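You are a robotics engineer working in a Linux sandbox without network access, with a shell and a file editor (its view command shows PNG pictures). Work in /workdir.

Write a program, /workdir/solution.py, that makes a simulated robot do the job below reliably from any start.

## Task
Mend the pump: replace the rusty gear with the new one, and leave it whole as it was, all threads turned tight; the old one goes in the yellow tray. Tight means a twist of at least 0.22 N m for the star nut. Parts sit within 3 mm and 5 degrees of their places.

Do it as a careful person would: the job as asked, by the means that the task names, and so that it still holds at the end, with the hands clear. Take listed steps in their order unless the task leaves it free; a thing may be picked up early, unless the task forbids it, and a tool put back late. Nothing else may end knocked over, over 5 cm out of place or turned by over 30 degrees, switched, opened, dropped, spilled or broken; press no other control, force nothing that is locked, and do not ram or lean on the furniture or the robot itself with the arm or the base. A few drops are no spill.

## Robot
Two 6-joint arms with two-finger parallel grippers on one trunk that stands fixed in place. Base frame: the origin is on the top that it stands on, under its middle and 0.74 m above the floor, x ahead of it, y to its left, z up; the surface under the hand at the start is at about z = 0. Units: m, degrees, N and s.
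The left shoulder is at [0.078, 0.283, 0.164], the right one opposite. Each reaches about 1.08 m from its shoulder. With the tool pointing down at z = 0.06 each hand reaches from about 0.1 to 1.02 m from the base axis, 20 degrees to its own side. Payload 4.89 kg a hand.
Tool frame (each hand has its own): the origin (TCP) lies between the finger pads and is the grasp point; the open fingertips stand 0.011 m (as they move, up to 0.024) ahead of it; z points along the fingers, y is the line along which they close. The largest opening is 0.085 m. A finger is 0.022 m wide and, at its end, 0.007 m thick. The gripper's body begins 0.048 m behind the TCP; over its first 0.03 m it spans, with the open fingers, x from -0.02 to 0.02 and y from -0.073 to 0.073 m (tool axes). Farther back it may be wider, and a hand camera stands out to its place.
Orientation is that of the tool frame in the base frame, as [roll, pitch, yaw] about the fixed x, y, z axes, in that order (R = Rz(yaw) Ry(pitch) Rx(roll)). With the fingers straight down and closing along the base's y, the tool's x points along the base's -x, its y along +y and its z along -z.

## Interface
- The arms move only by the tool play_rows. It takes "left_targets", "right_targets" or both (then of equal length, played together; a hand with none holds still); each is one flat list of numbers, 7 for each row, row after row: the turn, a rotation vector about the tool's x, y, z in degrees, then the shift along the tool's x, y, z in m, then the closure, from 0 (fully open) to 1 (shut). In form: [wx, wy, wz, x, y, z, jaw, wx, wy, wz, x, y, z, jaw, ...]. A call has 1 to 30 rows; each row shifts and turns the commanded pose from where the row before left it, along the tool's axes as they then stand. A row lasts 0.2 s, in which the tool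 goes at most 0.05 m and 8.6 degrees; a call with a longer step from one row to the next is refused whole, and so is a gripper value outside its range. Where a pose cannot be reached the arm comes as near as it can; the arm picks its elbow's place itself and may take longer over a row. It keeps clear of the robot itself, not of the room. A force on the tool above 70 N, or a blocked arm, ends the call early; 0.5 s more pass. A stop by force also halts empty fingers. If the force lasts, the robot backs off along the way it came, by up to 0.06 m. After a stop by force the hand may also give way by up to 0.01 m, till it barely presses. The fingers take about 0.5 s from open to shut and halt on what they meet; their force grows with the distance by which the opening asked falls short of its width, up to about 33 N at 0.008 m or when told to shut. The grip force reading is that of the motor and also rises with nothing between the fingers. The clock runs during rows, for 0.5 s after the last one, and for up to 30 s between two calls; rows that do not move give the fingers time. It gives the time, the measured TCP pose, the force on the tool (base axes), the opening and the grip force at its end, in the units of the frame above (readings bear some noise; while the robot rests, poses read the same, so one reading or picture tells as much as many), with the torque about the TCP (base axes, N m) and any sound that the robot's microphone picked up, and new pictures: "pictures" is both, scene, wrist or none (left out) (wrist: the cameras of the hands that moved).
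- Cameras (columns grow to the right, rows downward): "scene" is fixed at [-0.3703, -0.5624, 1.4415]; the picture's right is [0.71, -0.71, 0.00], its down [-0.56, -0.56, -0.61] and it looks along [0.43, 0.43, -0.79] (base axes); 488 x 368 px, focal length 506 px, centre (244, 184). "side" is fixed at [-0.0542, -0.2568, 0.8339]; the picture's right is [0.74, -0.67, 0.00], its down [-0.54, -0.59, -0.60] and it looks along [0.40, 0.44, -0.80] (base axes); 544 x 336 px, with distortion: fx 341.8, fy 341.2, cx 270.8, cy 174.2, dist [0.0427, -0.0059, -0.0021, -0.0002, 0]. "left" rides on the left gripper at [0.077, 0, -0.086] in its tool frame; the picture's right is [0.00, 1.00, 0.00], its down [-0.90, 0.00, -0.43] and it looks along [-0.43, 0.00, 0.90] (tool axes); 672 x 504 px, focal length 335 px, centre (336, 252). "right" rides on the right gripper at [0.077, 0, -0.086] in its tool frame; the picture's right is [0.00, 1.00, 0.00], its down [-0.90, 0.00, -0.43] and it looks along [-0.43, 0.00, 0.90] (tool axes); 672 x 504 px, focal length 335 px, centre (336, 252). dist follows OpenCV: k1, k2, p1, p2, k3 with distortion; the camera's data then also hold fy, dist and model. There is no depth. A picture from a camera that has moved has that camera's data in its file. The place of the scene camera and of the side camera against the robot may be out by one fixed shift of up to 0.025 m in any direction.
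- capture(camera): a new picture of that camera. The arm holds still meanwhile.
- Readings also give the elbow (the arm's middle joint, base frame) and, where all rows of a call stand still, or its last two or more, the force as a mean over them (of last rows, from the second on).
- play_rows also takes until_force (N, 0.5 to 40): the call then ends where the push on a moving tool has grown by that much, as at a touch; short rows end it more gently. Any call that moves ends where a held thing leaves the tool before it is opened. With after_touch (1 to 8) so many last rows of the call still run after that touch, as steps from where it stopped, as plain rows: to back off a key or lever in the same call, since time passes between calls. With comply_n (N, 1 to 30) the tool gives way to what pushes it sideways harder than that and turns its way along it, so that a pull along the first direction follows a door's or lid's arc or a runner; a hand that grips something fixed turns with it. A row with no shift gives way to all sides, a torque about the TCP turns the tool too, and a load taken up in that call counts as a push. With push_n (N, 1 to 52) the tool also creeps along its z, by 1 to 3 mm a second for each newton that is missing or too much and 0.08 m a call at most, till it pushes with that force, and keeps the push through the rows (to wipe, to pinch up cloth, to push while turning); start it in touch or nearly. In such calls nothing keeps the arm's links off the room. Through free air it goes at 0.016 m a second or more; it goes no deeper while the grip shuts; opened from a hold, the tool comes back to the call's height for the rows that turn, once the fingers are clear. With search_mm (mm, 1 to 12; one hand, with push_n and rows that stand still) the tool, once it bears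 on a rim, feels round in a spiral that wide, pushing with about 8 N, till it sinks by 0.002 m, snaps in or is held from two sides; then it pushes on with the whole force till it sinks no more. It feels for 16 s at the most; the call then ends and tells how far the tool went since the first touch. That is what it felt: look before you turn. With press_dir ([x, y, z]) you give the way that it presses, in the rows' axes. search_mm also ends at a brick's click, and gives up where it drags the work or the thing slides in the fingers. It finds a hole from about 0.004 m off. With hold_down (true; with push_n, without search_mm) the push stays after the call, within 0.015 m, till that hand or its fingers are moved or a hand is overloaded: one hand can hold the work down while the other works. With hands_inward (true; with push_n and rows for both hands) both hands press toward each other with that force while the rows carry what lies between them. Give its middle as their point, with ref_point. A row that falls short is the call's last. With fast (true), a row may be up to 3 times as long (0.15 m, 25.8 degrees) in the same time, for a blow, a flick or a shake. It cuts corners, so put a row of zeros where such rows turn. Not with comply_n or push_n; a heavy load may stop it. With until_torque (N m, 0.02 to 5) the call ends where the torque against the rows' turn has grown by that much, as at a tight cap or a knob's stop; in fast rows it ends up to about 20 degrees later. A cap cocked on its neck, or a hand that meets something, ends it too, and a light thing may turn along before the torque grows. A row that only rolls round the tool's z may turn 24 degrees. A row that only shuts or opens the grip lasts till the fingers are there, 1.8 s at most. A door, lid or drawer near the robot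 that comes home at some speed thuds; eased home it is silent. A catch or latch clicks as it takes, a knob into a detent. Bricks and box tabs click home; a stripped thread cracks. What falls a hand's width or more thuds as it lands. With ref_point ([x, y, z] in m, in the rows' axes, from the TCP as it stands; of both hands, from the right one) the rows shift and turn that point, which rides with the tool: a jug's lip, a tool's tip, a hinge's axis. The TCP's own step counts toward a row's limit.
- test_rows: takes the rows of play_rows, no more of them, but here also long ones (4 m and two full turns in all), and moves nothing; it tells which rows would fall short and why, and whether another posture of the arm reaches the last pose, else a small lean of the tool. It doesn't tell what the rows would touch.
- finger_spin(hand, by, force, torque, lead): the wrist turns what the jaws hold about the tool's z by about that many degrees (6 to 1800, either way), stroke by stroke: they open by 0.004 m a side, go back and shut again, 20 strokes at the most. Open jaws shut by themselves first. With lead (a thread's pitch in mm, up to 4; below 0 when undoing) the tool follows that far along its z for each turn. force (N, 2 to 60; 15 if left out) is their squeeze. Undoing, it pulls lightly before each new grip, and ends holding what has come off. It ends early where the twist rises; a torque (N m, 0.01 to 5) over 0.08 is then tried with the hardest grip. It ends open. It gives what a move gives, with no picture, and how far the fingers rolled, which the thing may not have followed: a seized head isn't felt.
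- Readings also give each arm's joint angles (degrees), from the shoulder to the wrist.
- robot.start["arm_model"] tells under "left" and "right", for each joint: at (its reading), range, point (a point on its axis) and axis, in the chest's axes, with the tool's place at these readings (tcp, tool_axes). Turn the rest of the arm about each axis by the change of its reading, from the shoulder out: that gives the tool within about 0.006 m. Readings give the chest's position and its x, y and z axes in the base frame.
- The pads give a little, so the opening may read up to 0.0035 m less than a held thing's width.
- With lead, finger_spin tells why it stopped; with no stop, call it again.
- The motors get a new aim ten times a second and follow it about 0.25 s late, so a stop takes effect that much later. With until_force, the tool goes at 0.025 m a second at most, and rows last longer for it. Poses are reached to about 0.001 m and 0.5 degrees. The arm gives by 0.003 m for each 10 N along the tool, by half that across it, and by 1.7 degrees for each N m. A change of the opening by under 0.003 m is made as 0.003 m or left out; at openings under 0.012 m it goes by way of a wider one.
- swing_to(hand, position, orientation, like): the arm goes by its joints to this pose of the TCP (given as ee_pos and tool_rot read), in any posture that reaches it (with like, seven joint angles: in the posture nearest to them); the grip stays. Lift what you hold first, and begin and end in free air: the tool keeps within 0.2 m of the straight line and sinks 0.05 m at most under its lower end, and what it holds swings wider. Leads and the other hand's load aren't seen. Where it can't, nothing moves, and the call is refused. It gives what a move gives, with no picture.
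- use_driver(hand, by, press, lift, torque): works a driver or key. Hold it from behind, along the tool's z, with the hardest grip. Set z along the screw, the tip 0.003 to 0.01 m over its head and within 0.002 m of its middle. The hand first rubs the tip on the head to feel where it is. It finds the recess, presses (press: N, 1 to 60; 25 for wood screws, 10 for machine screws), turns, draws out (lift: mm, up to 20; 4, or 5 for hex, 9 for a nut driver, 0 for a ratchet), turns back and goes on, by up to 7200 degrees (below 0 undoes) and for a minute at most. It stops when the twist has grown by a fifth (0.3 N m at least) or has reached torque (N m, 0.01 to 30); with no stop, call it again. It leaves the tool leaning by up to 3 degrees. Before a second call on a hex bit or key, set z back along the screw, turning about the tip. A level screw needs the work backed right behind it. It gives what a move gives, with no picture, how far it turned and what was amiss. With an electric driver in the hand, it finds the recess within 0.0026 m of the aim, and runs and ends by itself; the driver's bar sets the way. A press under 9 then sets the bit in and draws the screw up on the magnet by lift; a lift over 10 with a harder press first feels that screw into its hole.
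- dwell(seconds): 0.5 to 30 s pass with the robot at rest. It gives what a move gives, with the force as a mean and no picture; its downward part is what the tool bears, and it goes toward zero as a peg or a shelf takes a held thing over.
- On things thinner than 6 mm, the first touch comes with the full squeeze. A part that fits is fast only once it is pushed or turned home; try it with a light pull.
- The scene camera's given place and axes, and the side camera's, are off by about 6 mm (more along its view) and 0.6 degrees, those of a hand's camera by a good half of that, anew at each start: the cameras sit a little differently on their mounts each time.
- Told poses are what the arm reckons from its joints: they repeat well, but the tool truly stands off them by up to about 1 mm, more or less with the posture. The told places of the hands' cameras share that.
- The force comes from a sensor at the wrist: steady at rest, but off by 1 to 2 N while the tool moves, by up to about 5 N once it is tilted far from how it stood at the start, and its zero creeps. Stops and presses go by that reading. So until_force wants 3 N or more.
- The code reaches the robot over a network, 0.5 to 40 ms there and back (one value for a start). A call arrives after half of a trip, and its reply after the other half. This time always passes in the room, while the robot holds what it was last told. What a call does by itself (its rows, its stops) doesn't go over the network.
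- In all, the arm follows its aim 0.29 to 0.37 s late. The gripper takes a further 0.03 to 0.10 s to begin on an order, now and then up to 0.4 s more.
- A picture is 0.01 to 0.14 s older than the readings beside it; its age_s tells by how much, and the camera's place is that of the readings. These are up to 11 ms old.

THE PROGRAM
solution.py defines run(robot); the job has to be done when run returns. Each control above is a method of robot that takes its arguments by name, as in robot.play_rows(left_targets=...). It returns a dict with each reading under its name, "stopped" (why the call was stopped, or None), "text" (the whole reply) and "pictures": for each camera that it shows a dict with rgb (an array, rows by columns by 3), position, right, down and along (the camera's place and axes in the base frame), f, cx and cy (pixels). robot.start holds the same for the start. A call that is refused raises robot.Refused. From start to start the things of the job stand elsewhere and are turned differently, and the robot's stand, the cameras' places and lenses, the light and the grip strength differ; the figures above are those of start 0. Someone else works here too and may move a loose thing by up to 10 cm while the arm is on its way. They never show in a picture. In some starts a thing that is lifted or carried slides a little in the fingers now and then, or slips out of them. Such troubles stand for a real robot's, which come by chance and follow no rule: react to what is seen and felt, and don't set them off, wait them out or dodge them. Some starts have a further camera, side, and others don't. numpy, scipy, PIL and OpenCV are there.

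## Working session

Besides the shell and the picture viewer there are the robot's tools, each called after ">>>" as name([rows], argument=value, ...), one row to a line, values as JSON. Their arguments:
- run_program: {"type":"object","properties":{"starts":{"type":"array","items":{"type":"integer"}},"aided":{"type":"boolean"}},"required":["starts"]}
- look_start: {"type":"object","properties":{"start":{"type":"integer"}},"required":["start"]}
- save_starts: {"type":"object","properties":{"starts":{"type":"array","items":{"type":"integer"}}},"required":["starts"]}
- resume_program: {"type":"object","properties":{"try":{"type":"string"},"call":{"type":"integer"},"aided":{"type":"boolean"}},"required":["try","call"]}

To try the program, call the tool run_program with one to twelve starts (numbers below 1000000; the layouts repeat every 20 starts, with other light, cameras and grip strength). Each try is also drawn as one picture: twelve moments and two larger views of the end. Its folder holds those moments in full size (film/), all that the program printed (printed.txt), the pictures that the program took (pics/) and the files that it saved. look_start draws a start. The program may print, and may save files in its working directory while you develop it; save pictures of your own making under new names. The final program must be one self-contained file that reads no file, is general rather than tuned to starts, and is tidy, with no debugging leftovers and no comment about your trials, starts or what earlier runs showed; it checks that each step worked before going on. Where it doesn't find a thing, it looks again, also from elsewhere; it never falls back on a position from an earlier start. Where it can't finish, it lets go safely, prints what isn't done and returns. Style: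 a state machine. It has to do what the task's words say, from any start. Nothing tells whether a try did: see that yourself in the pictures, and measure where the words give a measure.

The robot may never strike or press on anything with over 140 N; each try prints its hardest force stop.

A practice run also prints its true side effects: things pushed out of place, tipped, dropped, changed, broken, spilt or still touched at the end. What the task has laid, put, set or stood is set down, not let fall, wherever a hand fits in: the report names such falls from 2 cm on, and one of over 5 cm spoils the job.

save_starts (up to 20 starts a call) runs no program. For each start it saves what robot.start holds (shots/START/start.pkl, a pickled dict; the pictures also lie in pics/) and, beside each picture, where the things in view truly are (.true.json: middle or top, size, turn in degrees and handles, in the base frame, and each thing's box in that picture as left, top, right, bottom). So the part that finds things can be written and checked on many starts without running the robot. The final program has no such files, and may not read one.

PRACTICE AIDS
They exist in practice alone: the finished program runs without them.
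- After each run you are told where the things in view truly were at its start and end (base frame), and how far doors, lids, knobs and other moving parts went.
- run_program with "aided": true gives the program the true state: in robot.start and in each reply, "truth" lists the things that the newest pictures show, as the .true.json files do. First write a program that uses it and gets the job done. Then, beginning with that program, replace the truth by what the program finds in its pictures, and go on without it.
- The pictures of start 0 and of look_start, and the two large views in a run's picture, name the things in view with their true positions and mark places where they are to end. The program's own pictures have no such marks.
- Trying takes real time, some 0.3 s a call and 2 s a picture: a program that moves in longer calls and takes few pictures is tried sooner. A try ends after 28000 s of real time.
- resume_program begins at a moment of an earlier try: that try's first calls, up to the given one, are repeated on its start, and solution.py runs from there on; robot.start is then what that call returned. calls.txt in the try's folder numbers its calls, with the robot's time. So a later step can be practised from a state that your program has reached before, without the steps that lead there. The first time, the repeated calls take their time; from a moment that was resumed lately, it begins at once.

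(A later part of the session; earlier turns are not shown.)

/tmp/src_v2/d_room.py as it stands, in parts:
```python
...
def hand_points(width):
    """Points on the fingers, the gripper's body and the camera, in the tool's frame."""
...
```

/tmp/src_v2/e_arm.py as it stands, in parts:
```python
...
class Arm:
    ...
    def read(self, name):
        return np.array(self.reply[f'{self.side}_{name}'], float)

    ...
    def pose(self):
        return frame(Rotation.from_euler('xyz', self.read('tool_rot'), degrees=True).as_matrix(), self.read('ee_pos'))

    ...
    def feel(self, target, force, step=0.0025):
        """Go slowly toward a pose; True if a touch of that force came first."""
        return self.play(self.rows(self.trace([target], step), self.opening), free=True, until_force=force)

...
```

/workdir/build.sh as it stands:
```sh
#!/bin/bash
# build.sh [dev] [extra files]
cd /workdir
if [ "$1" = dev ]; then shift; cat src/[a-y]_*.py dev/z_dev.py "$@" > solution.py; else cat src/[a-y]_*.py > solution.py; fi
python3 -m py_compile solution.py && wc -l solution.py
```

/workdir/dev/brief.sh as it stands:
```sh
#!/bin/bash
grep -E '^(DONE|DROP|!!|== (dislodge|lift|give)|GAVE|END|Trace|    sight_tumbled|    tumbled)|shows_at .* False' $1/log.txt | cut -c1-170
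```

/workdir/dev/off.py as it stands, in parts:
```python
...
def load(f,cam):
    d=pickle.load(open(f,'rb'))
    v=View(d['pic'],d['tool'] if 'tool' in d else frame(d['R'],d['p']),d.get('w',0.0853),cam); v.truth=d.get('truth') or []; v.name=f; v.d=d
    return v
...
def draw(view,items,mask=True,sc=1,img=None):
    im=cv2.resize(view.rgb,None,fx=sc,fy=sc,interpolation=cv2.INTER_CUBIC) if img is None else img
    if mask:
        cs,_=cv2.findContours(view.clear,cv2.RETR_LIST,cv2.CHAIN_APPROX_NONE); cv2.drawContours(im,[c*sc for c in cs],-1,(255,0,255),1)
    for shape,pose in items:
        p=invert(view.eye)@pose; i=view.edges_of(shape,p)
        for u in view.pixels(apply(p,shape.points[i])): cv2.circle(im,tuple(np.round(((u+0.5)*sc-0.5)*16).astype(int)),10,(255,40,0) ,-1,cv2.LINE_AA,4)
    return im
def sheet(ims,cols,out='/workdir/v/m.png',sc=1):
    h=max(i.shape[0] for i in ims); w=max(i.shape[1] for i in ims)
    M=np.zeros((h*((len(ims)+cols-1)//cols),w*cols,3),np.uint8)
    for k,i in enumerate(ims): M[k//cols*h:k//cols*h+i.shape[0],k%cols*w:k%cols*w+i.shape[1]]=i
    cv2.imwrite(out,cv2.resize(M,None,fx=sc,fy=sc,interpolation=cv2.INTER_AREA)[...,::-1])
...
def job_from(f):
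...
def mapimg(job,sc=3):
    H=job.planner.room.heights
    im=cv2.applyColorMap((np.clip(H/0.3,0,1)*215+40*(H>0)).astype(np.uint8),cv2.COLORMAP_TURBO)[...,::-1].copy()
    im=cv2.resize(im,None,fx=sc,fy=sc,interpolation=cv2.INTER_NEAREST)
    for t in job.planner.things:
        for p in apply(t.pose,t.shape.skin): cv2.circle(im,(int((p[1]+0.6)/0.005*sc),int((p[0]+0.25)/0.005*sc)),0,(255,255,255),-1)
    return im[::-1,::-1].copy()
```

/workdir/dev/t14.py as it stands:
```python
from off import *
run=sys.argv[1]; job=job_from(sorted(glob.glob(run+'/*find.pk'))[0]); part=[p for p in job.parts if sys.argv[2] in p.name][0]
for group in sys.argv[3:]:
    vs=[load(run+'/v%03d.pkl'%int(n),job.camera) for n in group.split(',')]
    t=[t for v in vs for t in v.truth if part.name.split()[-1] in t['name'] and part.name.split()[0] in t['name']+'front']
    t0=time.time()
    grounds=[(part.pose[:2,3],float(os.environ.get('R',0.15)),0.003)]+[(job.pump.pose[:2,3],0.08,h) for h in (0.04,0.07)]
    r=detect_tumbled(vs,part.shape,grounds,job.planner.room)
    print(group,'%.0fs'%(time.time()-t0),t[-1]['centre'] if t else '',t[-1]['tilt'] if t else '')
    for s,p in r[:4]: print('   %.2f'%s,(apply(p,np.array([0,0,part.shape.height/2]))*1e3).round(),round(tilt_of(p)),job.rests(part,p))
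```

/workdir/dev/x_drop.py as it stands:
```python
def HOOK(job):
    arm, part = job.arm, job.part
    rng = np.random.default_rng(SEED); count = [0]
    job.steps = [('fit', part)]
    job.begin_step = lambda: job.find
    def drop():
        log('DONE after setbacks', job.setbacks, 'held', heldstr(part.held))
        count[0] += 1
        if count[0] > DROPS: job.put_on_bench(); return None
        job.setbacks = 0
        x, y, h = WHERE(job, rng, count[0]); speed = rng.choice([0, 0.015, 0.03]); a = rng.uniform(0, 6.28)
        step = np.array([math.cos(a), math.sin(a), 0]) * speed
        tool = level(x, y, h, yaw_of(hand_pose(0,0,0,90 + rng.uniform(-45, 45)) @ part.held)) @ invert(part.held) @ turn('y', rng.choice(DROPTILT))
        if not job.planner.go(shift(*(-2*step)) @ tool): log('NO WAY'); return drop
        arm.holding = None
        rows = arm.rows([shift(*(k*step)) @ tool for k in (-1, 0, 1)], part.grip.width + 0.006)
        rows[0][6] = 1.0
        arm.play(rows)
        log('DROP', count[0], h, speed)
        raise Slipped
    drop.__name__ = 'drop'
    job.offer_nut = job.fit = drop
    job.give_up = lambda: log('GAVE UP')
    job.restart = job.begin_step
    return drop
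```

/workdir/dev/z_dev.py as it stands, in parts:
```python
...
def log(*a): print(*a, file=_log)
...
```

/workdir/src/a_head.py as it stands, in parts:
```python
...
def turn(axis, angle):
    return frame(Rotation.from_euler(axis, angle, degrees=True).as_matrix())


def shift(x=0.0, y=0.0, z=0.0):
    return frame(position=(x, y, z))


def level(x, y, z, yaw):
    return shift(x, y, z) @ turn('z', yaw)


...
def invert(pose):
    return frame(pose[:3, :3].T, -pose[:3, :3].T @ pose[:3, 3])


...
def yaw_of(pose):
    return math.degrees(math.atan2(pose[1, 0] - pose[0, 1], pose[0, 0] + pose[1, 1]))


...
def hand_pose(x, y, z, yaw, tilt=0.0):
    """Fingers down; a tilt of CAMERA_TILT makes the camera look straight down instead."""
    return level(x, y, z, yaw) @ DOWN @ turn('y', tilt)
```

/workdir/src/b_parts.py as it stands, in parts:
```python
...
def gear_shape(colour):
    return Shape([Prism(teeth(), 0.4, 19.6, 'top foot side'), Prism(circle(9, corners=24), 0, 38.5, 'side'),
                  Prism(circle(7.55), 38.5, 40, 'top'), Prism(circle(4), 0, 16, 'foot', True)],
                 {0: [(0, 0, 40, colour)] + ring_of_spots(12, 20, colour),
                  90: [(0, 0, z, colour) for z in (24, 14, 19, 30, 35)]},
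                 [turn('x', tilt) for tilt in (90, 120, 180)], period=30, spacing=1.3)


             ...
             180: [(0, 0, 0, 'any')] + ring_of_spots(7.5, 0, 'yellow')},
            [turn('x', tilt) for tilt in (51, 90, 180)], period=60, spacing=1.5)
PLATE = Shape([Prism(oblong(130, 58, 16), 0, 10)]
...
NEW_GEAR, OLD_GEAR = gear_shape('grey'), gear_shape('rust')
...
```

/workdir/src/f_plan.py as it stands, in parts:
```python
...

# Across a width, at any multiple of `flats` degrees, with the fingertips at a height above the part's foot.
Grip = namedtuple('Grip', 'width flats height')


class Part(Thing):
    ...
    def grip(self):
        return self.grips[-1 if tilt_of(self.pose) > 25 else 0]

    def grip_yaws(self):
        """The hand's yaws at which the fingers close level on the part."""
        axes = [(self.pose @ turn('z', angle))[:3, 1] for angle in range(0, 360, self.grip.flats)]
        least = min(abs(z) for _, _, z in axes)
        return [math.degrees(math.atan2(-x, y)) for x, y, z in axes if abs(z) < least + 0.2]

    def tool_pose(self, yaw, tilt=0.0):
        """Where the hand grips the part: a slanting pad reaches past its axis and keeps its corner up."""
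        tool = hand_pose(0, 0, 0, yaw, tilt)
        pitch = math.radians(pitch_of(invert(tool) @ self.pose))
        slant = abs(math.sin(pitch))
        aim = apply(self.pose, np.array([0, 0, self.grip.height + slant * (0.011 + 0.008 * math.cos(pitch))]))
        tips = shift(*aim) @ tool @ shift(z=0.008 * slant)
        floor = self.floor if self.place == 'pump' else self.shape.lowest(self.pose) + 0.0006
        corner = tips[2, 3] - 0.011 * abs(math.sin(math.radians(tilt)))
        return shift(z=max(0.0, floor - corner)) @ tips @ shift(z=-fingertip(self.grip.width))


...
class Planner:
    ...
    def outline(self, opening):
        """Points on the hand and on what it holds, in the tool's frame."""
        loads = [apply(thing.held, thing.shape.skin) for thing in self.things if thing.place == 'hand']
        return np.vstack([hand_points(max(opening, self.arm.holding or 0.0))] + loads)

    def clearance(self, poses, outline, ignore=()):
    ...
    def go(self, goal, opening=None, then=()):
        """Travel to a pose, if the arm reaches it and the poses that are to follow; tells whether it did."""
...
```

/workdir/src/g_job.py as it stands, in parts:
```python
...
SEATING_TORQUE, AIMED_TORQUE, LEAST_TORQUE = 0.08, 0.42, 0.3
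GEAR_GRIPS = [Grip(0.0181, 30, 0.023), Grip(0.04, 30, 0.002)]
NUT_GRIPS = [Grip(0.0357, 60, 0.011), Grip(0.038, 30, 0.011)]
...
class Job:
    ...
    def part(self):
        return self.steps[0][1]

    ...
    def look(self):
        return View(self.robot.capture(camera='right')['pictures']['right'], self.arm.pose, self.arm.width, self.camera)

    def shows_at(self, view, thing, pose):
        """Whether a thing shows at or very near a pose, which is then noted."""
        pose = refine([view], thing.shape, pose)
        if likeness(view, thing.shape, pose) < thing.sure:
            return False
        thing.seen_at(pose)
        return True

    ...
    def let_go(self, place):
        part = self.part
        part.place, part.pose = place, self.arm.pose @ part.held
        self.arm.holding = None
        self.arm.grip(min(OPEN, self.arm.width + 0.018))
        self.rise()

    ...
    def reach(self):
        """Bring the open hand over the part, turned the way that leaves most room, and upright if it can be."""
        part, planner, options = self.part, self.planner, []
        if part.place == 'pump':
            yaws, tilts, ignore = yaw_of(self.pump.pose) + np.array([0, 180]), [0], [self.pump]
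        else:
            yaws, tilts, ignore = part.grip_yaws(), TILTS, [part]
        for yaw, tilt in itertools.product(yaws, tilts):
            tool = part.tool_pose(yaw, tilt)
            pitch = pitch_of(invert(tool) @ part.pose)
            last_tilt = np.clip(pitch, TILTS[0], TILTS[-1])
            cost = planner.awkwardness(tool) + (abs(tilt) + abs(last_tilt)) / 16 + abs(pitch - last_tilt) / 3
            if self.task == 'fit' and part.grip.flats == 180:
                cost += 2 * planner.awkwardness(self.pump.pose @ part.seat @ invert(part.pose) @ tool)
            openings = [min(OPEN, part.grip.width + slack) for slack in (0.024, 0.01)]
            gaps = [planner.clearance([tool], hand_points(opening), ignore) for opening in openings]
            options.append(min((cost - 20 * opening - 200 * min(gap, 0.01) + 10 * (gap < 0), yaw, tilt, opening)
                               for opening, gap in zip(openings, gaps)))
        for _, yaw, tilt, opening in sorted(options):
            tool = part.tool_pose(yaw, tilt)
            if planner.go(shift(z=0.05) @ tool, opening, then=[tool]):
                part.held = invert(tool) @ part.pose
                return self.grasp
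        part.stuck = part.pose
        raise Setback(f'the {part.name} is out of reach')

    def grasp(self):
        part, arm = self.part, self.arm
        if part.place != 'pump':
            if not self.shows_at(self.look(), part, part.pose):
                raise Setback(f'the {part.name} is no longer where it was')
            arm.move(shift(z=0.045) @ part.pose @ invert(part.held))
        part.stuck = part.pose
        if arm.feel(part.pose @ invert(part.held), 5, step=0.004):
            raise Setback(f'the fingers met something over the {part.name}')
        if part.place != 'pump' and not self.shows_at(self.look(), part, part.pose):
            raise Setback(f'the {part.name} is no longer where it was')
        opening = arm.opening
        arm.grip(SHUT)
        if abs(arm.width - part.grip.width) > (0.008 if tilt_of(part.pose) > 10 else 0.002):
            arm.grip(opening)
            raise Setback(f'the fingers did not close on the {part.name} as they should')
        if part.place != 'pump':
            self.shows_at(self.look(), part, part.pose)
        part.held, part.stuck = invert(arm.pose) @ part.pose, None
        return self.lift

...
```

```bash
cd /workdir; dev/brief.sh $(ls -d runs/* | tail -1) | head -90
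```

```text
DONE after setbacks 0 held [ -0.3  -0.1 -47.2  -0.4   0.2]
DROP 1 0.06471070419289934 0.0
    tumbled 10s 0.91 [353.  -7.  -2.  21.   0.] | 0.81 [353.  -7.  18. 128. 180.] | 0.29 [ 358.  -14.   13. -140.  121.] | 0.27 [344.   8.  19.  42.  93.]
    sight_tumbled new gear True False [353.4  -6.9  -1.  111.3   0. ] mid [353.4  -6.9  19. ] true [0.353, -0.006, 0.02] 36.0 0
== lift ('fit', 'new gear')  clock 432 real 75 cpu 18 call 19
DONE after setbacks 1 held [ -0.   -0.1 -47.6  60.    0.1]
DROP 2 0.07 0.0
    tumbled 12s 0.41 [ 293. -290.    0.   23.    0.] | 0.33 [ 293. -290.   20. -172.  180.] | 0.24 [223.  78.  72. -79.  87.] | 0.22 [ 161. -122.    1. -179.   85.]
    sight_tumbled new gear False True [ 300.3 -149.6    6.8  148.2   25. ] mid [ 300.5 -141.2   24.9] true [0.293, -0.289, 0.02] 38.0 0
    tumbled 8s 0.80 [ 293. -290.   -0.   23.    0.] | 0.64 [ 293. -290.   20.   19.  179.] | 0.29 [ 290. -282.   14.   21.  121.] | 0.27 [266.  74.  61. -80. 121.]
    sight_tumbled new gear True False [ 292.7 -290.    -0.4  142.7    0. ] mid [ 292.7 -290.    19.6] true [0.293, -0.289, 0.02] 38.0 0
== lift ('fit', 'new gear')  clock 482 real 154 cpu 40 call 41
DONE after setbacks 1 held [ -0.9  -0.1 -47.7  60.1   0.3]
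DONE after setbacks 0 held [ -0.9  -0.1 -47.7  60.1   0.3]
DROP 4 0.08842071004417501 0.015
    tumbled 8s 0.32 [ 431. -203.   19.   23.  180.] | 0.30 [404.  40.  52.  92.  90.] | 0.28 [404.  59.  53.  94.  90.] | 0.27 [403.  26.  39.  85.  90.]
    sight_tumbled new gear False True [344.8 -38.6  12.1 171.6  44.9] mid [339.6 -25.4  26.3] true [0.431, -0.202, 0.02] 62.0 0
    tumbled 14s 0.35 [ 442.   -6.   10. -174.   84.] | 0.34 [271.  66.  44. -91.  91.] | 0.31 [271.  74.  68. -93.  90.] | 0.23 [265.  90.  37. -98.  86.]
    sight_tumbled new gear False True [344.8 -38.6  12.1 171.6  44.9] mid [339.6 -25.4  26.3] true [0.431, -0.202, 0.02] 62.0 0
    tumbled 9s 0.30 [233. 104.  47.  27. 125.] | 0.29 [449.  58.  29. -90. 106.] | 0.28 [447.  64.  46. -87. 115.] | 0.27 [447.  34.  33. -90. 106.]
    sight_tumbled new gear False True [344.8 -38.6  12.1 171.6  44.9] mid [339.6 -25.4  26.3] true [0.431, -0.202, 0.02] 62.0 0
    tumbled 10s 0.38 [445.  11.  37. -99. 108.] | 0.32 [225.  74.  64.  93. 113.] | 0.32 [448.  24.  28. -94. 107.] | 0.30 [228.  74.  35. 135.  83.]
    sight_tumbled new gear False True [344.8 -38.6  12.1 171.6  44.9] mid [339.6 -25.4  26.3] true [0.431, -0.202, 0.02] 62.0 0
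    tumbled 7s 0.79 [ 431. -203.    0.   17.    0.] | 0.60 [ 431. -203.   20.   51.  179.] | 0.30 [236.  60.  83.  82. 122.] | 0.30 [166. -43.  19.  83. 118.]
    sight_tumbled new gear True False [ 431.3 -202.9   -0.4  166.9    0. ] mid [ 431.3 -202.9   19.6] true [0.431, -0.202, 0.02] 62.0 0
!!  Setback the fingers met something over the new gear [ 431.4 -202.    66.6  173.8  179.8]
    tumbled 6s 0.95 [ 431. -202.   -1.   17.    0.] | 0.85 [ 431. -202.   19.   38.  180.] | 0.35 [ 448. -220.    0. -126.   89.] | 0.29 [ 425. -209.   36.  138.  118.]
    sight_tumbled new gear True False [ 431.  -202.3   -0.7  167.1    0. ] mid [ 431.1 -202.3   19.3] true [0.431, -0.202, 0.02] 62.0 0
== dislodge ('fit', 'new gear')  clock 584 real 329 cpu 95 call 77
    tumbled 4s 0.87 [ 432. -157.   -1.   17.    0.] | 0.77 [ 432. -157.   19.   28.  180.] | 0.32 [ 443. -183.   12. -124.   87.] | 0.29 [ 433. -163.   10. -160.  122.]
    sight_tumbled new gear True False [ 431.7 -156.8   -0.7  167.1    0. ] mid [ 431.7 -156.8   19.3] true [0.431, -0.156, 0.02] 62.0 0
== lift ('fit', 'new gear')  clock 635 real 402 cpu 101 call 98
DONE after setbacks 2 held [ -0.4  -0.1 -45.9 150.2   0.1]
DONE after setbacks 0 held [ -0.4  -0.1 -45.9 150.2   0.1]
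DROP 6 0.07 0.03
    tumbled 9s 0.37 [ 264. -150.   19. -175.   84.] | 0.34 [ 235. -144.   42.   85.  122.] | 0.33 [ 273. -131.   19.  -94.   86.] | 0.29 [421.  -8.   5.  92.  90.]
    sight_tumbled new gear False True [ 344.9 -143.1    6.3  -77.4   24.9] mid [ 339.2 -136.9   24.5] true [0.252, -0.131, 0.031] -133.0 64
    tumbled 6s 0.39 [ 275. -130.   24.  -82.   82.] | 0.38 [ 259. -151.    8.  174.   85.] | 0.37 [ 266. -112.   27.  -10.   91.] | 0.31 [ 239. -145.   37.   97.   95.]
    sight_tumbled new gear False True [ 344.9 -143.1    6.3  -77.4   24.9] mid [ 339.2 -136.9   24.5] true [0.252, -0.131, 0.031] -133.0 64
    tumbled 9s 0.44 [457.  -5.  38.  36. 110.] | 0.43 [ 275. -131.   30.  -86.   82.] | 0.33 [ 232. -145.   20.   79.   94.] | 0.28 [281.  39.  84. -94.  89.]
    sight_tumbled new gear False True [ 344.9 -143.1    6.3  -77.4   24.9] mid [ 339.2 -136.9   24.5] true [0.252, -0.131, 0.031] -133.0 64
    tumbled 4s 0.31 [ 238. -145.   28.  101.   92.] | 0.29 [ 240. -149.   34.  120.  116.] | 0.27 [ 241. -115.   37.   60.  118.] | 0.26 [ 236. -128.   28.   79.   95.]
    sight_tumbled new gear False True [ 344.9 -143.1    6.3  -77.4   24.9] mid [ 339.2 -136.9   24.5] true [0.252, -0.131, 0.031] -133.0 64
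    tumbled 6s 0.47 [ 276. -127.   35.  -77.   75.] | 0.31 [275.  51.  73. -91.  82.] | 0.28 [161. 115.  92. 109. 117.] | 0.28 [ 244. -137.    5.   24.    8.]
    sight_tumbled new gear True True [ 276.2 -127.5   34.7  -77.    75.4] mid [ 256.9 -129.1   39.7] true [0.252, -0.131, 0.031] -133.0 64
    shows_at new gear False [ 276.2 -127.5   34.7  -77.    75.4] 0.13 true [0.252, -0.131, 0.031] -133.0 64
!!  Setback the new gear is no longer where it was [ 254.8 -128.8  102.4    7.7  150. ]
    tumbled 10s 0.33 [ 271. -151.   20. -176.   89.] | 0.32 [223.  78.  57.  89. 119.] | 0.28 [179. -51.   9. 157.  89.] | 0.24 [251.  40. 106.  92. 119.]
    sight_tumbled new gear False True [ 276.2 -127.5   34.7  -77.    75.4] mid [ 256.9 -129.1   39.7] true [0.252, -0.131, 0.031] -133.0 64
    tumbled 7s 0.43 [ 253. -131.   29.   82.  113.] | 0.40 [ 275. -130.   26.  -80.   87.] | 0.35 [ 236. -130.   32.   93.   96.] | 0.33 [219.  84.  38.  86.  91.]
    sight_tumbled new gear False True [ 276.2 -127.5   34.7  -77.    75.4] mid [ 256.9 -129.1   39.7] true [0.252, -0.131, 0.031] -133.0 64
    tumbled 9s 0.45 [ 274. -131.   25.  -81.   78.] | 0.39 [ 237. -131.   31.   94.   93.] | 0.34 [141. 127.  80.  81. 132.] | 0.30 [ 244. -151.    4.  106.   89.]
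    sight_tumbled new gear False True [ 276.2 -127.5   34.7  -77.    75.4] mid [ 256.9 -129.1   39.7] true [0.252, -0.131, 0.031] -133.0 64
    tumbled 5s 0.46 [ 275. -130.   27.  -81.   84.] | 0.32 [ 239. -114.   30.   82.  110.] | 0.32 [167. -42.  16.  98. 108.] | 0.31 [ 275. -151.   16. -162.  113.]
    sight_tumbled new gear True True [ 275.4 -130.3   27.   -81.1   84.5] mid [ 255.5 -131.    29. ] true [0.252, -0.131, 0.031] -133.0 64
    shows_at new gear False [ 275.4 -130.3   27.   -81.1   84.5] 0.29 true [0.252, -0.131, 0.031] -133.0 64
!!  Setback the new gear is no longer where it was [ 253.  -131.    91.5    2.   149.8]
    tumbled 11s 0.38 [ 262. -151.   22.  179.   90.] | 0.34 [ 254. -114.   32.   -1.   89.] | 0.29 [179. -52.   7. 159.  91.] | 0.25 [159. -91.  11.  25. 115.]
    sight_tumbled new gear False True [ 275.4 -130.3   27.   -81.1   84.5] mid [ 255.5 -131.    29. ] true [0.252, -0.131, 0.031] -133.0 64
    tumbled 11s 0.49 [ 252. -131.   30.   80.  116.] | 0.44 [ 275. -131.   23.  -79.   85.] | 0.34 [ 238. -118.   30.   82.   87.] | 0.32 [ 237. -130.   34.   90.   94.]
    sight_tumbled new gear True True [ 252.5 -131.3   30.  -100.1  115.8] mid [ 270.5 -131.2   21.3] true [0.252, -0.131, 0.031] -133.0 64
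    shows_at new gear False [ 252.5 -131.3   30.  -100.1  115.8] 0.00 true [0.252, -0.131, 0.031] -133.0 64
!!  Setback the new gear is no longer where it was [ 272.  -131.7   85.9  171.7  150. ]
    tumbled 12s 0.31 [ 275. -129.   35.  -85.   90.] | 0.30 [ 267. -155.   16.  176.   94.] | 0.27 [245.  37. 105.  90. 115.] | 0.26 [232.  68.  51. 111.  93.]
    sight_tumbled new gear False True [ 252.5 -131.3   30.  -100.1  115.8] mid [ 270.5 -131.2   21.3] true [0.252, -0.131, 0.031] -133.0 64
    tumbled 9s 0.50 [ 253. -131.   30.   81.  117.] | 0.35 [ 275. -129.   26.  -78.   82.] | 0.35 [ 238. -143.   35.   96.   89.] | 0.32 [ 237. -128.   29.   81.   92.]
    sight_tumbled new gear True True [ 252.6 -131.3   30.2  -99.3  117.3] mid [ 270.3 -131.1   21. ] true [0.252, -0.131, 0.031] -133.0 64
    shows_at new gear False [ 252.6 -131.3   30.2  -99.3  117.3] 0.00 true [0.252, -0.131, 0.031] -133.0 64
!!  Setback the new gear is no longer where it was [ 271.6 -130.2   86.1 -175.   149.9]
    tumbled 13s 0.38 [ 261. -151.   22.  176.   89.] | 0.33 [ 275. -130.   31.  -77.   90.] | 0.32 [224.  74.  61.  88. 115.] | 0.31 [ 273. -151.   18.  178.   89.]
    sight_tumbled new gear False True [ 252.6 -131.3   30.2  -99.3  117.3] mid [ 270.3 -131.1   21. ] true [0.252, -0.131, 0.031] -133.0 64
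    tumbled 10s 0.49 [ 253. -131.   31.   81.  117.] | 0.34 [ 238. -143.   35.   96.   89.] | 0.34 [ 276. -129.   32.  -81.   87.] | 0.32 [ 276. -139.   27. -105.   84.]
    sight_tumbled new gear True True [ 252.6 -131.5   30.7  -99.4  117.1] mid [ 270.4 -131.2   21.6] true [0.252, -0.131, 0.031] -133.0 64
    shows_at new gear False [ 252.6 -131.5   30.7  -99.4  117.1] 0.00 true [0.252, -0.131, 0.031] -133.0 64
!!  Setback the new gear is no longer where it was [ 271.4 -132.7   86.8  172.   149.9]
    tumbled 12s 0.35 [ 261. -151.   21.  176.   91.] | 0.33 [ 275. -130.   37.  -85.   91.] | 0.28 [227.  70.  67.  90. 115.] | 0.23 [ 273. -113.   32.  -19.   90.]
    sight_tumbled new gear False True [ 252.6 -131.5   30.7  -99.4  117.1] mid [ 270.4 -131.2   21.6] true [0.252, -0.131, 0.031] -133.0 64
    tumbled 10s 0.51 [ 253. -131.   30.   80.  117.] | 0.40 [ 275. -136.   29. -109.   81.] | 0.38 [ 237. -129.   30.   84.   91.] | 0.37 [ 257. -143.   44. -179.   89.]
    sight_tumbled new gear True True [ 252.5 -131.4   30.4  -99.9  116.8] mid [ 270.4 -131.3   21.4] true [0.252, -0.131, 0.031] -133.0 64
    shows_at new gear False [ 252.5 -131.4   30.4  -99.9  116.8] 0.00 true [0.252, -0.131, 0.031] -133.0 64
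!!  Setback the new gear is no longer where it was [ 271.2 -132.9   86.6  171.2  149.9]
    tumbled 11s 0.33 [ 275. -130.   36.  -84.   92.] | 0.32 [175. -50.   8. 146.  91.] | 0.31 [ 265. -110.    4.  -10.   90.] | 0.25 [235.  54.  85.  96. 115.]
    sight_tumbled new gear False True [ 252.5 -131.4   30.4  -99.9  116.8] mid [ 270.4 -131.3   21.4] true [0.252, -0.131, 0.031] -133.0 64
    tumbled 8s 0.51 [ 253. -131.   30.   81.  117.] | 0.38 [ 237. -131.   31.   87.   91.] | 0.37 [ 237. -143.   37.   95.   91.] | 0.36 [ 275. -137.   29. -107.   82.]
    sight_tumbled new gear True True [ 252.7 -131.4   30.1  -98.9  117.2] mid [ 270.5 -131.1   21. ] true [0.252, -0.131, 0.031] -133.0 64
    shows_at new gear False [ 252.7 -131.4   30.1  -98.9  117.2] 0.00 true [0.252, -0.131, 0.031] -133.0 64
!!  Setback the new gear is no longer where it was [ 271.5 -130.9   86.3 -174.6  149.8]
GAVE UP
END real 945 cpu 279 clock 995
```

```bash
cd /workdir; python3 - <<'E'
p='src/b_parts.py'; s=open(p).read()
s=s.replace("(90, 120, 180)","(30, 60, 90, 120)").replace("(51, 90, 180)","(25, 51, 90, 120, 150, 180)")
open(p,'w').write(s)
p='src/g_job.py'; s=open(p).read()
s=s.replace('''        part, arm = self.part, self.arm
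        if part.place != 'pump':
            if not self.shows_at(self.look(), part, part.pose):''','''        part, arm = self.part, self.arm
        part.stuck = part.pose
        if part.place != 'pump':
            if not self.shows_at(self.look(), part, part.pose):''')
s=s.replace('''        part.stuck = part.pose
        if arm.feel(part.pose''','''        if arm.feel(part.pose''')
open(p,'w').write(s)
E
awk '/DROP 6/{f=1} f' runs/026_start24/log.txt | grep look | head -12; ls runs/026_start24/*find.pk; grep -B12 -A3 'met something' runs/026_start24/log.txt | cut -c1-150
```

```text
  look 26 [ 345.2 -142.3  169.7   89.9    0.2] w 84.0
  look 27 [ 345.1 -141.9  200.1  179.9    0.1] w 84.0
  look 28 [ 345.3 -142.   199.6   -0.     0.2] w 84.0
  look 29 [ 344.9 -142.6  269.9   89.9    0.2] w 84.0
  look 30 [ 345.4 -142.7  250.2  -90.2    0.2] w 84.0
  look 31 [440.4 -29.9 409.8  89.7  15. ] w 84.0
  look 32 [ 254.8 -128.8  102.4    6.7   30. ] w 63.3
  look 33 [ 276.2 -126.7  170.1   89.8    0.3] w 84.0
  look 34 [ 276.6 -126.6  199.8  179.7    0.2] w 84.0
  look 35 [ 276.7 -126.8  199.9   -0.     0.2] w 84.0
  look 36 [ 276.6 -127.1  270.1   90.1    0.2] w 84.0
  look 37 [ 276.8 -127.2  250.   -89.9    0.2] w 84.0
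runs/026_start24/st005_find.pk
runs/026_start24/st024_find.pk
runs/026_start24/st046_find.pk
runs/026_start24/st071_find.pk
runs/026_start24/st084_find.pk
runs/026_start24/st103_find.pk
runs/026_start24/st126_find.pk
runs/026_start24/st146_find.pk
runs/026_start24/st160_find.pk
runs/026_start24/st174_find.pk
runs/026_start24/st188_find.pk
runs/026_start24/st202_find.pk
    sight_tumbled new gear False True [344.8 -38.6  12.1 171.6  44.9] mid [339.6 -25.4  26.3] true [0.431, -0.202, 0.02] 62.0 0
    play 29  [440.4 -30.  410.3  90.   15.1] e [ 0.3 -0.   0.3] F [-0.7 -0.6  0. ] Mz 0.02 w 84.0  
  look 17 [440.4 -30.  410.3  90.   15.1] w 84.0
    tumbled 7s 0.79 [ 431. -203.    0.   17.    0.] | 0.60 [ 431. -203.   20.   51.  179.] | 0.30 [236.  60.  83.  82. 122.] | 0.30 [166. -43.  19.  8
    sight_tumbled new gear True False [ 431.3 -202.9   -0.4  166.9    0. ] mid [ 431.3 -202.9   19.6] true [0.431, -0.202, 0.02] 62.0 0
== reach ('fit', 'new gear')  clock 559 real 291 cpu 88 call 64
    play 15  [ 431.  -203.1   96.2   46.9    0.2] e [-0.2 -0.1 -0.3] F [-0.2 -0.2 -0.1] Mz 0.01 w 42.0  
== grasp ('fit', 'new gear')  clock 570 real 301 cpu 88 call 66
  look 18 [ 431.  -203.1   96.2   46.9    0.2] w 42.0
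    shows_at new gear True [ 430.8 -202.4   -0.5  167.     0. ] 0.78 true [0.431, -0.202, 0.02] 62.0 0
    play 2  [ 431.3 -202.2   91.1   46.9    0.2] e [ 0.3  0.1 -0.3] F [ 0.2 -0.5 -0.4] Mz 0.02 w 42.0  
    play 12 {'until_force': 5} [ 431.4 -202.    66.6   46.9    0.2] e [ 0.5  0.4 -0. ] F [ 0.4 -0.1 -0.3] Mz 0.00 w 42.0 row 9 (right hand): the force
!!  Setback the fingers met something over the new gear [ 431.4 -202.    66.6  173.8  179.8]
== recover ('fit', 'new gear')  clock 574 real 307 cpu 88 call 69
    play 3  [ 431.  -202.5  137.3   46.9    0. ] e [ 0.1 -0.1  0.4] F [-0.2  0.1 -0.5] Mz 0.00 w 42.0  
    play 1  [ 430.4 -202.3  136.7   46.8    0. ] e [-0.5  0.1 -0.2] F [-2.4  0.6 -1.3] Mz -0.05 w 84.4  
```

```bash
cd /workdir/dev; python3 - <<'E'
from off import *
run='../runs/026_start24'; job=job_from(run+'/st064_reach.pk'); part=job.new_gear
for yaw in sorted(part.grip_yaws()):
    tool=part.tool_pose(yaw); print(round(yaw), [round(1e3*job.planner.clearance([tool],hand_points(o),[part]),1) for o in (0.042,0.028)])
sheet([draw(load(run+'/v%03d.pkl'%n,job.camera),[(NEW_GEAR,part.pose)]) for n in (17,18)]+[mapimg(job,2)],3,sc=0.8)
E
sed -i "s/sorted(glob.glob(run+'\/\*find.pk'))\[0\]/sorted(glob.glob(run+'\/*find.pk'))[int(os.environ.get('K',0))]/" t14.py; K=6 python3 t14.py ../runs/026_start24 'new gear' 26,27 26,27,28 27,28,29 33,34
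```

```text
-163 [-18.3, -18.3]
-133 [2.5, 2.5]
-103 [2.5, 2.5]
-73 [2.5, 2.5]
-43 [15.5, 15.5]
-13 [27.5, 27.5]
17 [27.5, 27.5]
47 [23.5, 22.0]
77 [2.5, 2.5]
107 [2.5, 2.5]
137 [2.5, 2.5]
167 [-9.6, -9.6]
26,27 14s [0.252, -0.131, 0.031] 64
   0.71 [ 252. -131.   30.] 63 True
   0.38 [ 261. -131.   20.] 83 True
   0.34 [ 252. -145.   32.] 122 True
   0.31 [ 255. -129.   20.] 90 True
26,27,28 8s [0.252, -0.131, 0.031] 64
   0.68 [ 252. -131.   30.] 63 True
   0.42 [ 263. -130.   20.] 88 True
   0.41 [ 270. -131.   21.] 116 True
   0.40 [ 262. -132.   25.] 90 True
27,28,29 12s [0.252, -0.131, 0.031] 64
   0.66 [ 252. -131.   30.] 63 True
   0.40 [199. 131.  77.] 62 True
   0.38 [ 259. -132.    7.] 90 False
   0.37 [ 255. -133.   34.] 85 True
33,34 20s [0.252, -0.131, 0.031] 64
   0.61 [ 252. -131.   29.] 63 True
   0.37 [185. -35.   3.] 56 False
   0.33 [ 249. -127.   20.] 58 False
   0.33 [ 258. -133.   39.] 90 True
```

View /workdir/v/m.png

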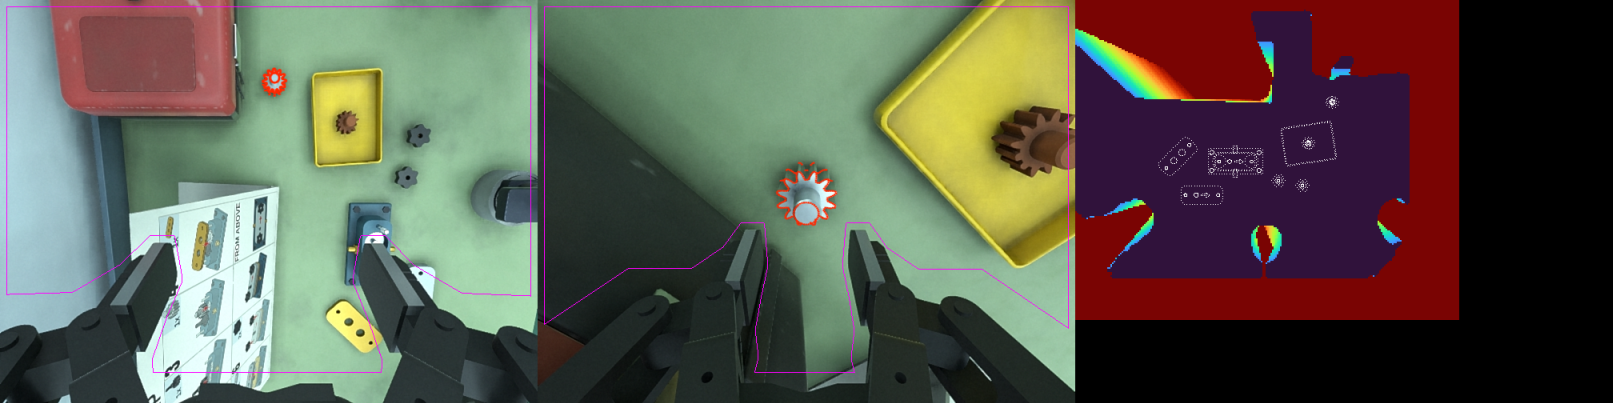

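```bash
cd /workdir; cat > dev/x_par.py <<'E'
SEED=5; DROPS=6; DROPTILT=[58,62]
def WHERE(job, rng, k):
    if k in (4,): return job.tray.pose[0,3], job.tray.pose[1,3]-0.04, 0.06
    return 0.33, -0.01, rng.uniform(0.025, 0.06)
E
./build.sh dev dev/x_resume.py dev/x_par.py dev/x_drop.py
```

```text
1786 solution.py
```

>>> resume_program(try="019_start24", call=214, aided=true)

```text
start 24: the program ran to its end; ended at 814 s after 166 calls; force stops 0; side effects: none; picture: runs/027_start24/film.png
truly, at the start (base frame, m): drive gear middle [0.245, 0.118, 0.063], turned -90.0 degrees; new gear middle [0.368, 0.074, 0.02], turned -41.0 degrees; bearing plate middle [0.245, 0.1, 0.055], turned -90.0 degrees; pump cover middle [0.245, 0.1, 0.069], turned -90.0 degrees; star nut middle [0.245, 0.151, 0.089], turned -90.0 degrees; star nut middle [0.245, 0.049, 0.089], turned -90.0 degrees; yellow tray top [0.301, -0.129, 0.004], turned -82.0 degrees; repair tool box lid middle [0.589, -0.33, 0.167], turned to -0.0 degrees (shut 0.0, open 105.0); repair tool box middle [0.59, -0.33, 0.062], turned -90.0 degrees; leaflet middle [0.525, 0.19, 0.133], turned -92.0 degrees; worn parts tray middle [0.301, -0.129, 0.013], turned -82.0 degrees
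truly, at the end (base frame, m): drive gear middle [0.245, 0.118, 0.063], turned -90.0 degrees; new gear middle [-0.021, -0.059, 0.02], turned -74.0 degrees; bearing plate middle [0.26, 0.279, 0.005], turned -45.0 degrees; pump cover middle [0.14, 0.205, 0.009], turned -90.0 degrees; star nut middle [0.17, -0.11, 0.011], turned 150.0 degrees; star nut middle [0.185, -0.035, 0.011], turned -30.0 degrees; rusty gear middle [0.292, -0.122, 0.024], turned -71.0 degrees; yellow tray top [0.298, -0.124, 0.004], turned -81.0 degrees; worn parts tray middle [0.298, -0.124, 0.013], turned -81.0 degrees
truly, parts that move: repair tool box lid turns from 0 (shut) to 105 (open) degrees: -0 at the start, -0 to -0 on the way, -0 at the end
drop: the new gear slipped out of the fingers
grasp: the fingers met something over the new gear
reach: the new gear is out of reach
recover: the new gear slipped out of the fingers
grasp: the new gear is no longer where it was
grasp: the new gear is no longer where it was
recover: the new gear slipped out of the fingers
```

```bash
cd /workdir; sed -i 's/|    tumbled)/)/; s/sight_tumbled)/sight_tumbled .* (True|False) (True|False) .* true)/' dev/brief.sh; dev/brief.sh $(ls -d runs/* | tail -1) | sed 's/ \[[^]]*\] mid//; s/  clock.*//' | head -60
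```

```text
DONE after setbacks 0 held [ -0.3  -0.1 -47.2  -0.4   0.2]
DONE after setbacks 0 held [ -0.3  -0.1 -47.2  -0.4   0.2]
DONE after setbacks 0 held [ -0.3  -0.1 -47.2  -0.4   0.2]
DONE after setbacks 0 held [ -0.3  -0.1 -47.2  -0.4   0.2]
DROP 4 0.06 0.0
    sight_tumbled new gear True True [ 333.7 -125.4   23.9] true [0.334, -0.125, 0.024] 157.0 90
!!  Setback the fingers met something over the new gear [ 332.7 -128.    57.2   66.9  150. ]
    sight_tumbled new gear True True [ 333.7 -125.6   22.7] true [0.334, -0.125, 0.024] 157.0 90
== dislodge ('fit', 'new gear')
    sight_tumbled new gear True True [ 335.  -138.3   20.7] true [0.335, -0.138, 0.021] 143.0 121
    shows_at new gear False [ 347.1 -126.2   31.1  168.1  120.5] 0.15 true [0.331, -0.142, 0.021] 138.0 121
== lift ('fit', 'new gear')
    sight_tumbled new gear True True [ 41.7 -78.4  16.9] true [0.041, -0.078, 0.017] 26.0 121
!!  Setback the new gear is out of reach [  96.3 -110.5  200.  -179.9  179.9]
    sight_tumbled new gear True True [ 41.6 -78.4  17.2] true [0.041, -0.078, 0.017] 26.0 121
== dislodge ('fit', 'new gear')
    sight_tumbled new gear False True [ 41.6 -78.4  17.2] true [0.053, -0.112, 0.017] 97.0 121
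    sight_tumbled new gear False True [ 41.6 -78.4  17.2] true [0.053, -0.112, 0.017] 97.0 121
    sight_tumbled new gear False True [ 41.6 -78.4  17.2] true [0.053, -0.112, 0.017] 97.0 121
    sight_tumbled new gear True True [  53.8 -112.4   17. ] true [0.053, -0.112, 0.017] 97.0 121
== lift ('fit', 'new gear')
!!  Slipped  [  63.3 -115.1  154.9   70.8  179.9]
    sight_tumbled new gear True True [  41.1 -118.1   18.5] true [0.039, -0.118, 0.017] 106.0 121
    shows_at new gear False [  25.6 -127.7   26.6  160.5  113.7] 0.27 true [0.039, -0.118, 0.017] 106.0 121
!!  Setback the new gear is no longer where it was [  42.5 -118.    83.3 -152.   149.9]
    sight_tumbled new gear True True [  39.1 -118.7   17.6] true [0.039, -0.118, 0.017] 106.0 121
== dislodge ('fit', 'new gear')
    sight_tumbled new gear True True [  16.1 -108.8   23.1] true [0.015, -0.108, 0.021] 130.0 90
    shows_at new gear False [   0.6 -121.3   21.3  159.6   85. ] 0.25 true [0.015, -0.108, 0.021] 130.0 90
!!  Setback the new gear is no longer where it was [  10.8 -112.7   86.6   38.8  179.9]
    sight_tumbled new gear True True [  15.2 -109.1   20.8] true [0.015, -0.108, 0.021] 130.0 90
== dislodge ('fit', 'new gear')
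    sight_tumbled new gear True True [  32.2 -140.4   18.6] true [0.032, -0.14, 0.021] 122.0 90
== lift ('fit', 'new gear')
!!  Slipped  [  37.5 -137.4  141.2   31.5  122.4]
GAVE UP
END real 648 cpu 192 clock 814
```

```bash
cd /workdir; awk '/shows_at new gear False \[ 347.1/{f=1} f' <(grep -v '^  look\|tumbled\|out of reach [0-9]' runs/027_start24/log.txt) | head -22 | cut -c1-165; echo ...; grep -B14 'Slipped' runs/027_start24/log.txt | grep -v '^  look\|out of reach [0-9]' | cut -c1-165;  grep -B7 'shows_at new gear False \[ 347.1' runs/027_start24/log.txt | cut -c1-165
```

```text
    shows_at new gear False [ 347.1 -126.2   31.1  168.1  120.5] 0.15 true [0.331, -0.142, 0.021] 138.0 121
== lift ('fit', 'new gear')  clock 500 real 177 cpu 49 call 44
== recover ('fit', 'new gear')  clock 500 real 177 cpu 49 call 44
    play 5  [ 342.1 -131.2  157.    45.3    0.1] e [-0.2 -0.1 -0.6] F [-0.2 -0.3 -2.5] Mz 0.00 w 40.9  
    play 15  [ 105.4 -111.7   89.9    0.1   58. ] e [-0.1  0.3 -0. ] F [-0.8 -1.7 -1.9] Mz -0.20 w 40.9  
    in hand 0.55 [  5.8   1.6 -15.7 121.5 120.4] -> [  0.7  -0.6 -18.1 112.4 118.1]
    play 11 {'until_force': 4} [ 109.7 -110.    38.9    8.5   55.7] e [-0.1 -0.1 -0.5] F [-0.8 -1.7 -2.3] Mz -0.19 w 40.9  
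    play 10 {'until_force': 4} [ 110.5 -109.9   26.8    8.5   55.7] e [ 0.7 -0.   0. ] F [-0.5 -1.2 -1. ] Mz -0.18 w 40.9 row 9 (right hand): the force on the tool c
    play 1  [ 110.5 -109.9   26.8    8.5   55.7] e [ 0.7 -0.   0. ] F [-1.  -1.3 -1. ] Mz -0.16 w 58.7  
    play 4  [ 110.3 -110.1  138.7    8.5   55.7] e [ 0.4 -0.2 -0. ] F [-0.7 -1.6 -1.1] Mz -0.21 w 58.7  
== find ('fit', 'new gear')  clock 519 real 209 cpu 55 call 56
    play 16  [  96.6 -110.5  170.    89.8    0.2] e [ 0.5 -0.   0. ] F [ 0.3  0.2 -0.3] Mz 0.00 w 58.7  
    play 15  [  96.3 -110.5  200.  -179.9    0.1] e [ 0.2  0.  -0. ] F [ 0.2 -0.2 -0.3] Mz -0.01 w 58.7  
== reach ('fit', 'new gear')  clock 527 real 230 cpu 67 call 62
!!  Setback the new gear is out of reach [  96.3 -110.5  200.  -179.9  179.9]
== recover ('fit', 'new gear')  clock 527 real 241 cpu 67 call 64
    play 2  [  96.1 -110.5  204.9 -179.9    0. ] e [ 0.   0.  -0.1] F [-0.4 -0.1 -0.3] Mz 0.00 w 58.7  
    play 1  [  96.1 -110.5  204.9 -179.9    0. ] e [ 0.   0.  -0.1] F [-0.5 -0.1 -0.4] Mz 0.00 w 84.7  
== find ('fit', 'new gear')  clock 541 real 244 cpu 67 call 66
    play 15  [ 74.9 -93.7 170.2  90.1   0.3] e [-0.1  0.   0.1] F [-0.2  0.2 -0.2] Mz 0.01 w 84.7  
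    play 15  [ 74.6 -93.8 199.7 179.8   0.1] e [-0.3 -0.1 -0.3] F [-0.3  0.6 -0.6] Mz 0.01 w 84.7  
== dislodge ('fit', 'new gear')  clock 549 real 268 cpu 80 call 72
...
    play 17  [  64.1 -115.2   88.4  -19.2    0.1] e [ 0.3  0.1 -0.1] F [-0.6 -0.5 -0.4] Mz 0.01 w 63.3  
== grasp ('fit', 'new gear')  clock 664 real 441 cpu 141 call 95
    shows_at new gear True [  70.2 -117.4   27.2   18.8  120.8] 0.72 true [0.053, -0.112, 0.017] 97.0 121
    play 2  [  64.2 -115.1   83.1  -19.2    0.1] e [ 0.4  0.3 -0.3] F [-0.1 -0.1 -0.3] Mz 0.01 w 63.3  
    play 12 {'until_force': 5} [  64.1 -115.3   38.9  -19.2    0.1] e [0.3 0.2 0.4] F [-0.5  0.3  0.1] Mz 0.01 w 63.3  
    shows_at new gear True [  70.1 -117.3   27.3   18.8  120.8] 0.78 true [0.053, -0.112, 0.017] 97.0 121
    play 1  [  64.1 -115.3   39.3  -19.2    0.1] e [0.3 0.2 0.8] F [-0.3  0.   0.1] Mz 0.01 w 40.9  
    shows_at new gear True [  70.1 -117.2   27.3   18.2  120.8] 0.74 true [0.054, -0.112, 0.017] 97.0 121
== lift ('fit', 'new gear')  clock 670 real 451 cpu 142 call 101
== recover ('fit', 'new gear')  clock 670 real 451 cpu 142 call 101
    play 5  [  63.3 -115.1  154.9  -19.2    0.1] e [0. 0. 0.] F [-0.6 -0.3 -0.3] Mz -0.01 w 6.1 row 5 (right hand): the held thing left the tool; the commanded  
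!!  Slipped  [  63.3 -115.1  154.9   70.8  179.9]
--
    play 28  [  38.3 -137.2   78.7   32.7   58.4] e [ 0.5 -0.3  0.5] F [-2.4 -1.9 -0.6] Mz -0.02 w 63.6  
== grasp ('fit', 'new gear')  clock 807 real 636 cpu 192 call 159
    shows_at new gear True [  14.7 -151.5   18.9  148.1   90.2] 0.64 true [0.032, -0.14, 0.021] 122.0 90
    play 2  [  37.5 -137.1   73.6   32.8   58.3] e [0.2 0.1 0.2] F [-2.1 -1.6 -0.5] Mz -0.03 w 63.6  
    play 12 {'until_force': 5} [  37.2 -137.4   28.8   32.4   58.1] e [ 0.  -0.2  0.4] F [-1.9 -1.6 -0.7] Mz -0.03 w 63.6  
    shows_at new gear True [  14.3 -151.8   19.2  148.1   90.2] 0.59 true [0.032, -0.14, 0.021] 122.0 90
    play 1  [  37.3 -137.4   28.9   32.5   58. ] e [ 0.1 -0.2  0.5] F [-1.8 -1.7 -0.7] Mz 0.02 w 40.5  
    shows_at new gear True [  14.5 -152.    19.5  148.4   90.2] 0.64 true [0.032, -0.141, 0.02] 123.0 90
== lift ('fit', 'new gear')  clock 813 real 646 cpu 192 call 165
== recover ('fit', 'new gear')  clock 813 real 646 cpu 192 call 165
    play 5  [  37.5 -137.4  141.2   32.4   57.6] e [0. 0. 0.] F [-2.7 -1.4 -0.6] Mz 0.03 w 0.0 row 5 (right hand): the held thing left the tool; the commanded  
!!  Slipped  [  37.5 -137.4  141.2   31.5  122.4]
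    shows_at new gear True [ 347.1 -126.1   30.9  168.6  120.5] 0.74 true [0.335, -0.138, 0.021] 143.0 121
    play 2  [ 342.8 -131.3   87.4   45.3    0.1] e [ 0.4 -0.2  0.2] F [ 0.1  0.  -0.3] Mz 0.01 w 63.6  
    play 12 {'until_force': 5} [ 342.1 -131.1   42.6   45.3    0.1] e [-0.2 -0.   0.4] F [-0.8  0.2  2.2] Mz -0.01 w 63.6  
  look 9 [ 342.1 -131.1   42.6   45.3    0.1] w 63.6
    shows_at new gear True [ 347.1 -126.2   31.1  168.1  120.5] 0.79 true [0.335, -0.138, 0.021] 143.0 121
    play 1  [ 344.  -131.3   46.8   45.2    0.8] e [ 1.7 -0.2  4.6] F [ 1.8 -1.4 13.3] Mz -0.03 w 40.9  
  look 10 [ 344.  -131.3   46.8   45.2    0.8] w 40.9
    shows_at new gear False [ 347.1 -126.2   31.1  168.1  120.5] 0.15 true [0.331, -0.142, 0.021] 138.0 121
```

```bash
cd /workdir; python3 - <<'E'
p='src/f_plan.py'; s=open(p).read()
s=s.replace('''# Across a width, at any multiple of `flats` degrees, with the fingertips at a height above the part's foot.
Grip = namedtuple('Grip', 'width flats height')
''','''# Across a width, at any multiple of `flats` degrees, with the pads down to a height above the part's foot
# and, if they come from its side, a depth past its axis.
Grip = namedtuple('Grip', 'width flats height depth', defaults=[0.008])
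''')
s=s.replace("(0.011 + 0.008 * math.cos(pitch))","(0.011 + self.grip.depth * math.cos(pitch))").replace("shift(z=0.008 * slant)","shift(z=self.grip.depth * slant)")
open(p,'w').write(s)
p='src/g_job.py'; s=open(p).read()
s=s.replace("Grip(0.04, 30, 0.002)","Grip(0.0405, 30, 0.002, 0.018)")
open(p,'w').write(s)
p='dev/x_drop.py'; s=open(p).read()
old=s[s.index("        tool = level(x, y, h"):s.index("        arm.holding = None")]
s=s.replace(old,'''        for _ in range(30):
            tool = level(x, y, h, yaw_of(hand_pose(0,0,0,90 + rng.uniform(-110, 110)) @ part.held)) @ invert(part.held)
            pivot = (tool @ part.held)[:3, 3]; tilted = tool @ turn('y', rng.choice(DROPTILT))
            tool = shift(*(pivot - (tilted @ part.held)[:3, 3])) @ tilted
            if job.planner.clearance([tool], job.planner.outline(0.06)) > 0.003 and job.planner.go(shift(*(-2*step)) @ tool): break
        else: log('NO WAY'); return drop
''')
s=s.replace("speed = rng.choice([0, 0.015, 0.03])","speed = rng.choice(SPEEDS)")
open(p,'w').write(s)
E
cat > dev/x_par.py <<'E'
SEED=6; DROPS=5; DROPTILT=[75,85,100]; SPEEDS=[0]
def WHERE(job, rng, k):
    return 0.30, -0.27, 0.10
E
./build.sh dev dev/x_resume.py dev/x_par.py dev/x_drop.py
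```

```text
1790 solution.py
```

>>> resume_program(try="019_start24", call=214, aided=true)

```text
start 24: the program ran to its end; ended at 511 s after 156 calls; force stops 0; side effects: op tray tipped; op tray was pushed out of place; op idler is still touched; op tray is still touched; picture: runs/028_start24/film.png
truly, at the start (base frame, m): drive gear middle [0.245, 0.118, 0.063], turned -90.0 degrees; new gear middle [0.368, 0.074, 0.02], turned -41.0 degrees; bearing plate middle [0.245, 0.1, 0.055], turned -90.0 degrees; pump cover middle [0.245, 0.1, 0.069], turned -90.0 degrees; star nut middle [0.245, 0.151, 0.089], turned -90.0 degrees; star nut middle [0.245, 0.049, 0.089], turned -90.0 degrees; yellow tray top [0.301, -0.129, 0.004], turned -82.0 degrees; repair tool box lid middle [0.589, -0.33, 0.167], turned to -0.0 degrees (shut 0.0, open 105.0); repair tool box middle [0.59, -0.33, 0.062], turned -90.0 degrees; leaflet middle [0.525, 0.19, 0.133], turned -92.0 degrees; worn parts tray middle [0.301, -0.129, 0.013], turned -82.0 degrees
truly, at the end (base frame, m): drive gear middle [0.245, 0.118, 0.063], turned -90.0 degrees; new gear middle [0.024, 0.191, 0.085], turned 77.0 degrees; bearing plate middle [0.26, 0.279, 0.005], turned -45.0 degrees; pump cover middle [0.14, 0.205, 0.009], turned -90.0 degrees; star nut middle [0.169, -0.105, 0.011], turned 150.0 degrees; star nut middle [0.185, -0.035, 0.011], turned -30.0 degrees; rusty gear middle [0.033, 0.108, 0.023], turned -91.0 degrees; yellow tray top [0.012, 0.111, 0.08], turned 5.0 degrees; worn parts tray middle [0.02, 0.111, 0.08], turned 5.0 degrees
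truly, parts that move: repair tool box lid turns from 0 (shut) to 105 (open) degrees: -0 at the start, -0 to -0 on the way, -0 at the end
drop: the new gear slipped out of the fingers
recover: something is in the way of the new gear
recover: something is in the way of the new gear
recover: something is in the way of the new gear
recover: something is in the way of the new gear
recover: something is in the way of the new gear
recover: something is in the way of the new gear
recover: something is in the way of the new gear
```

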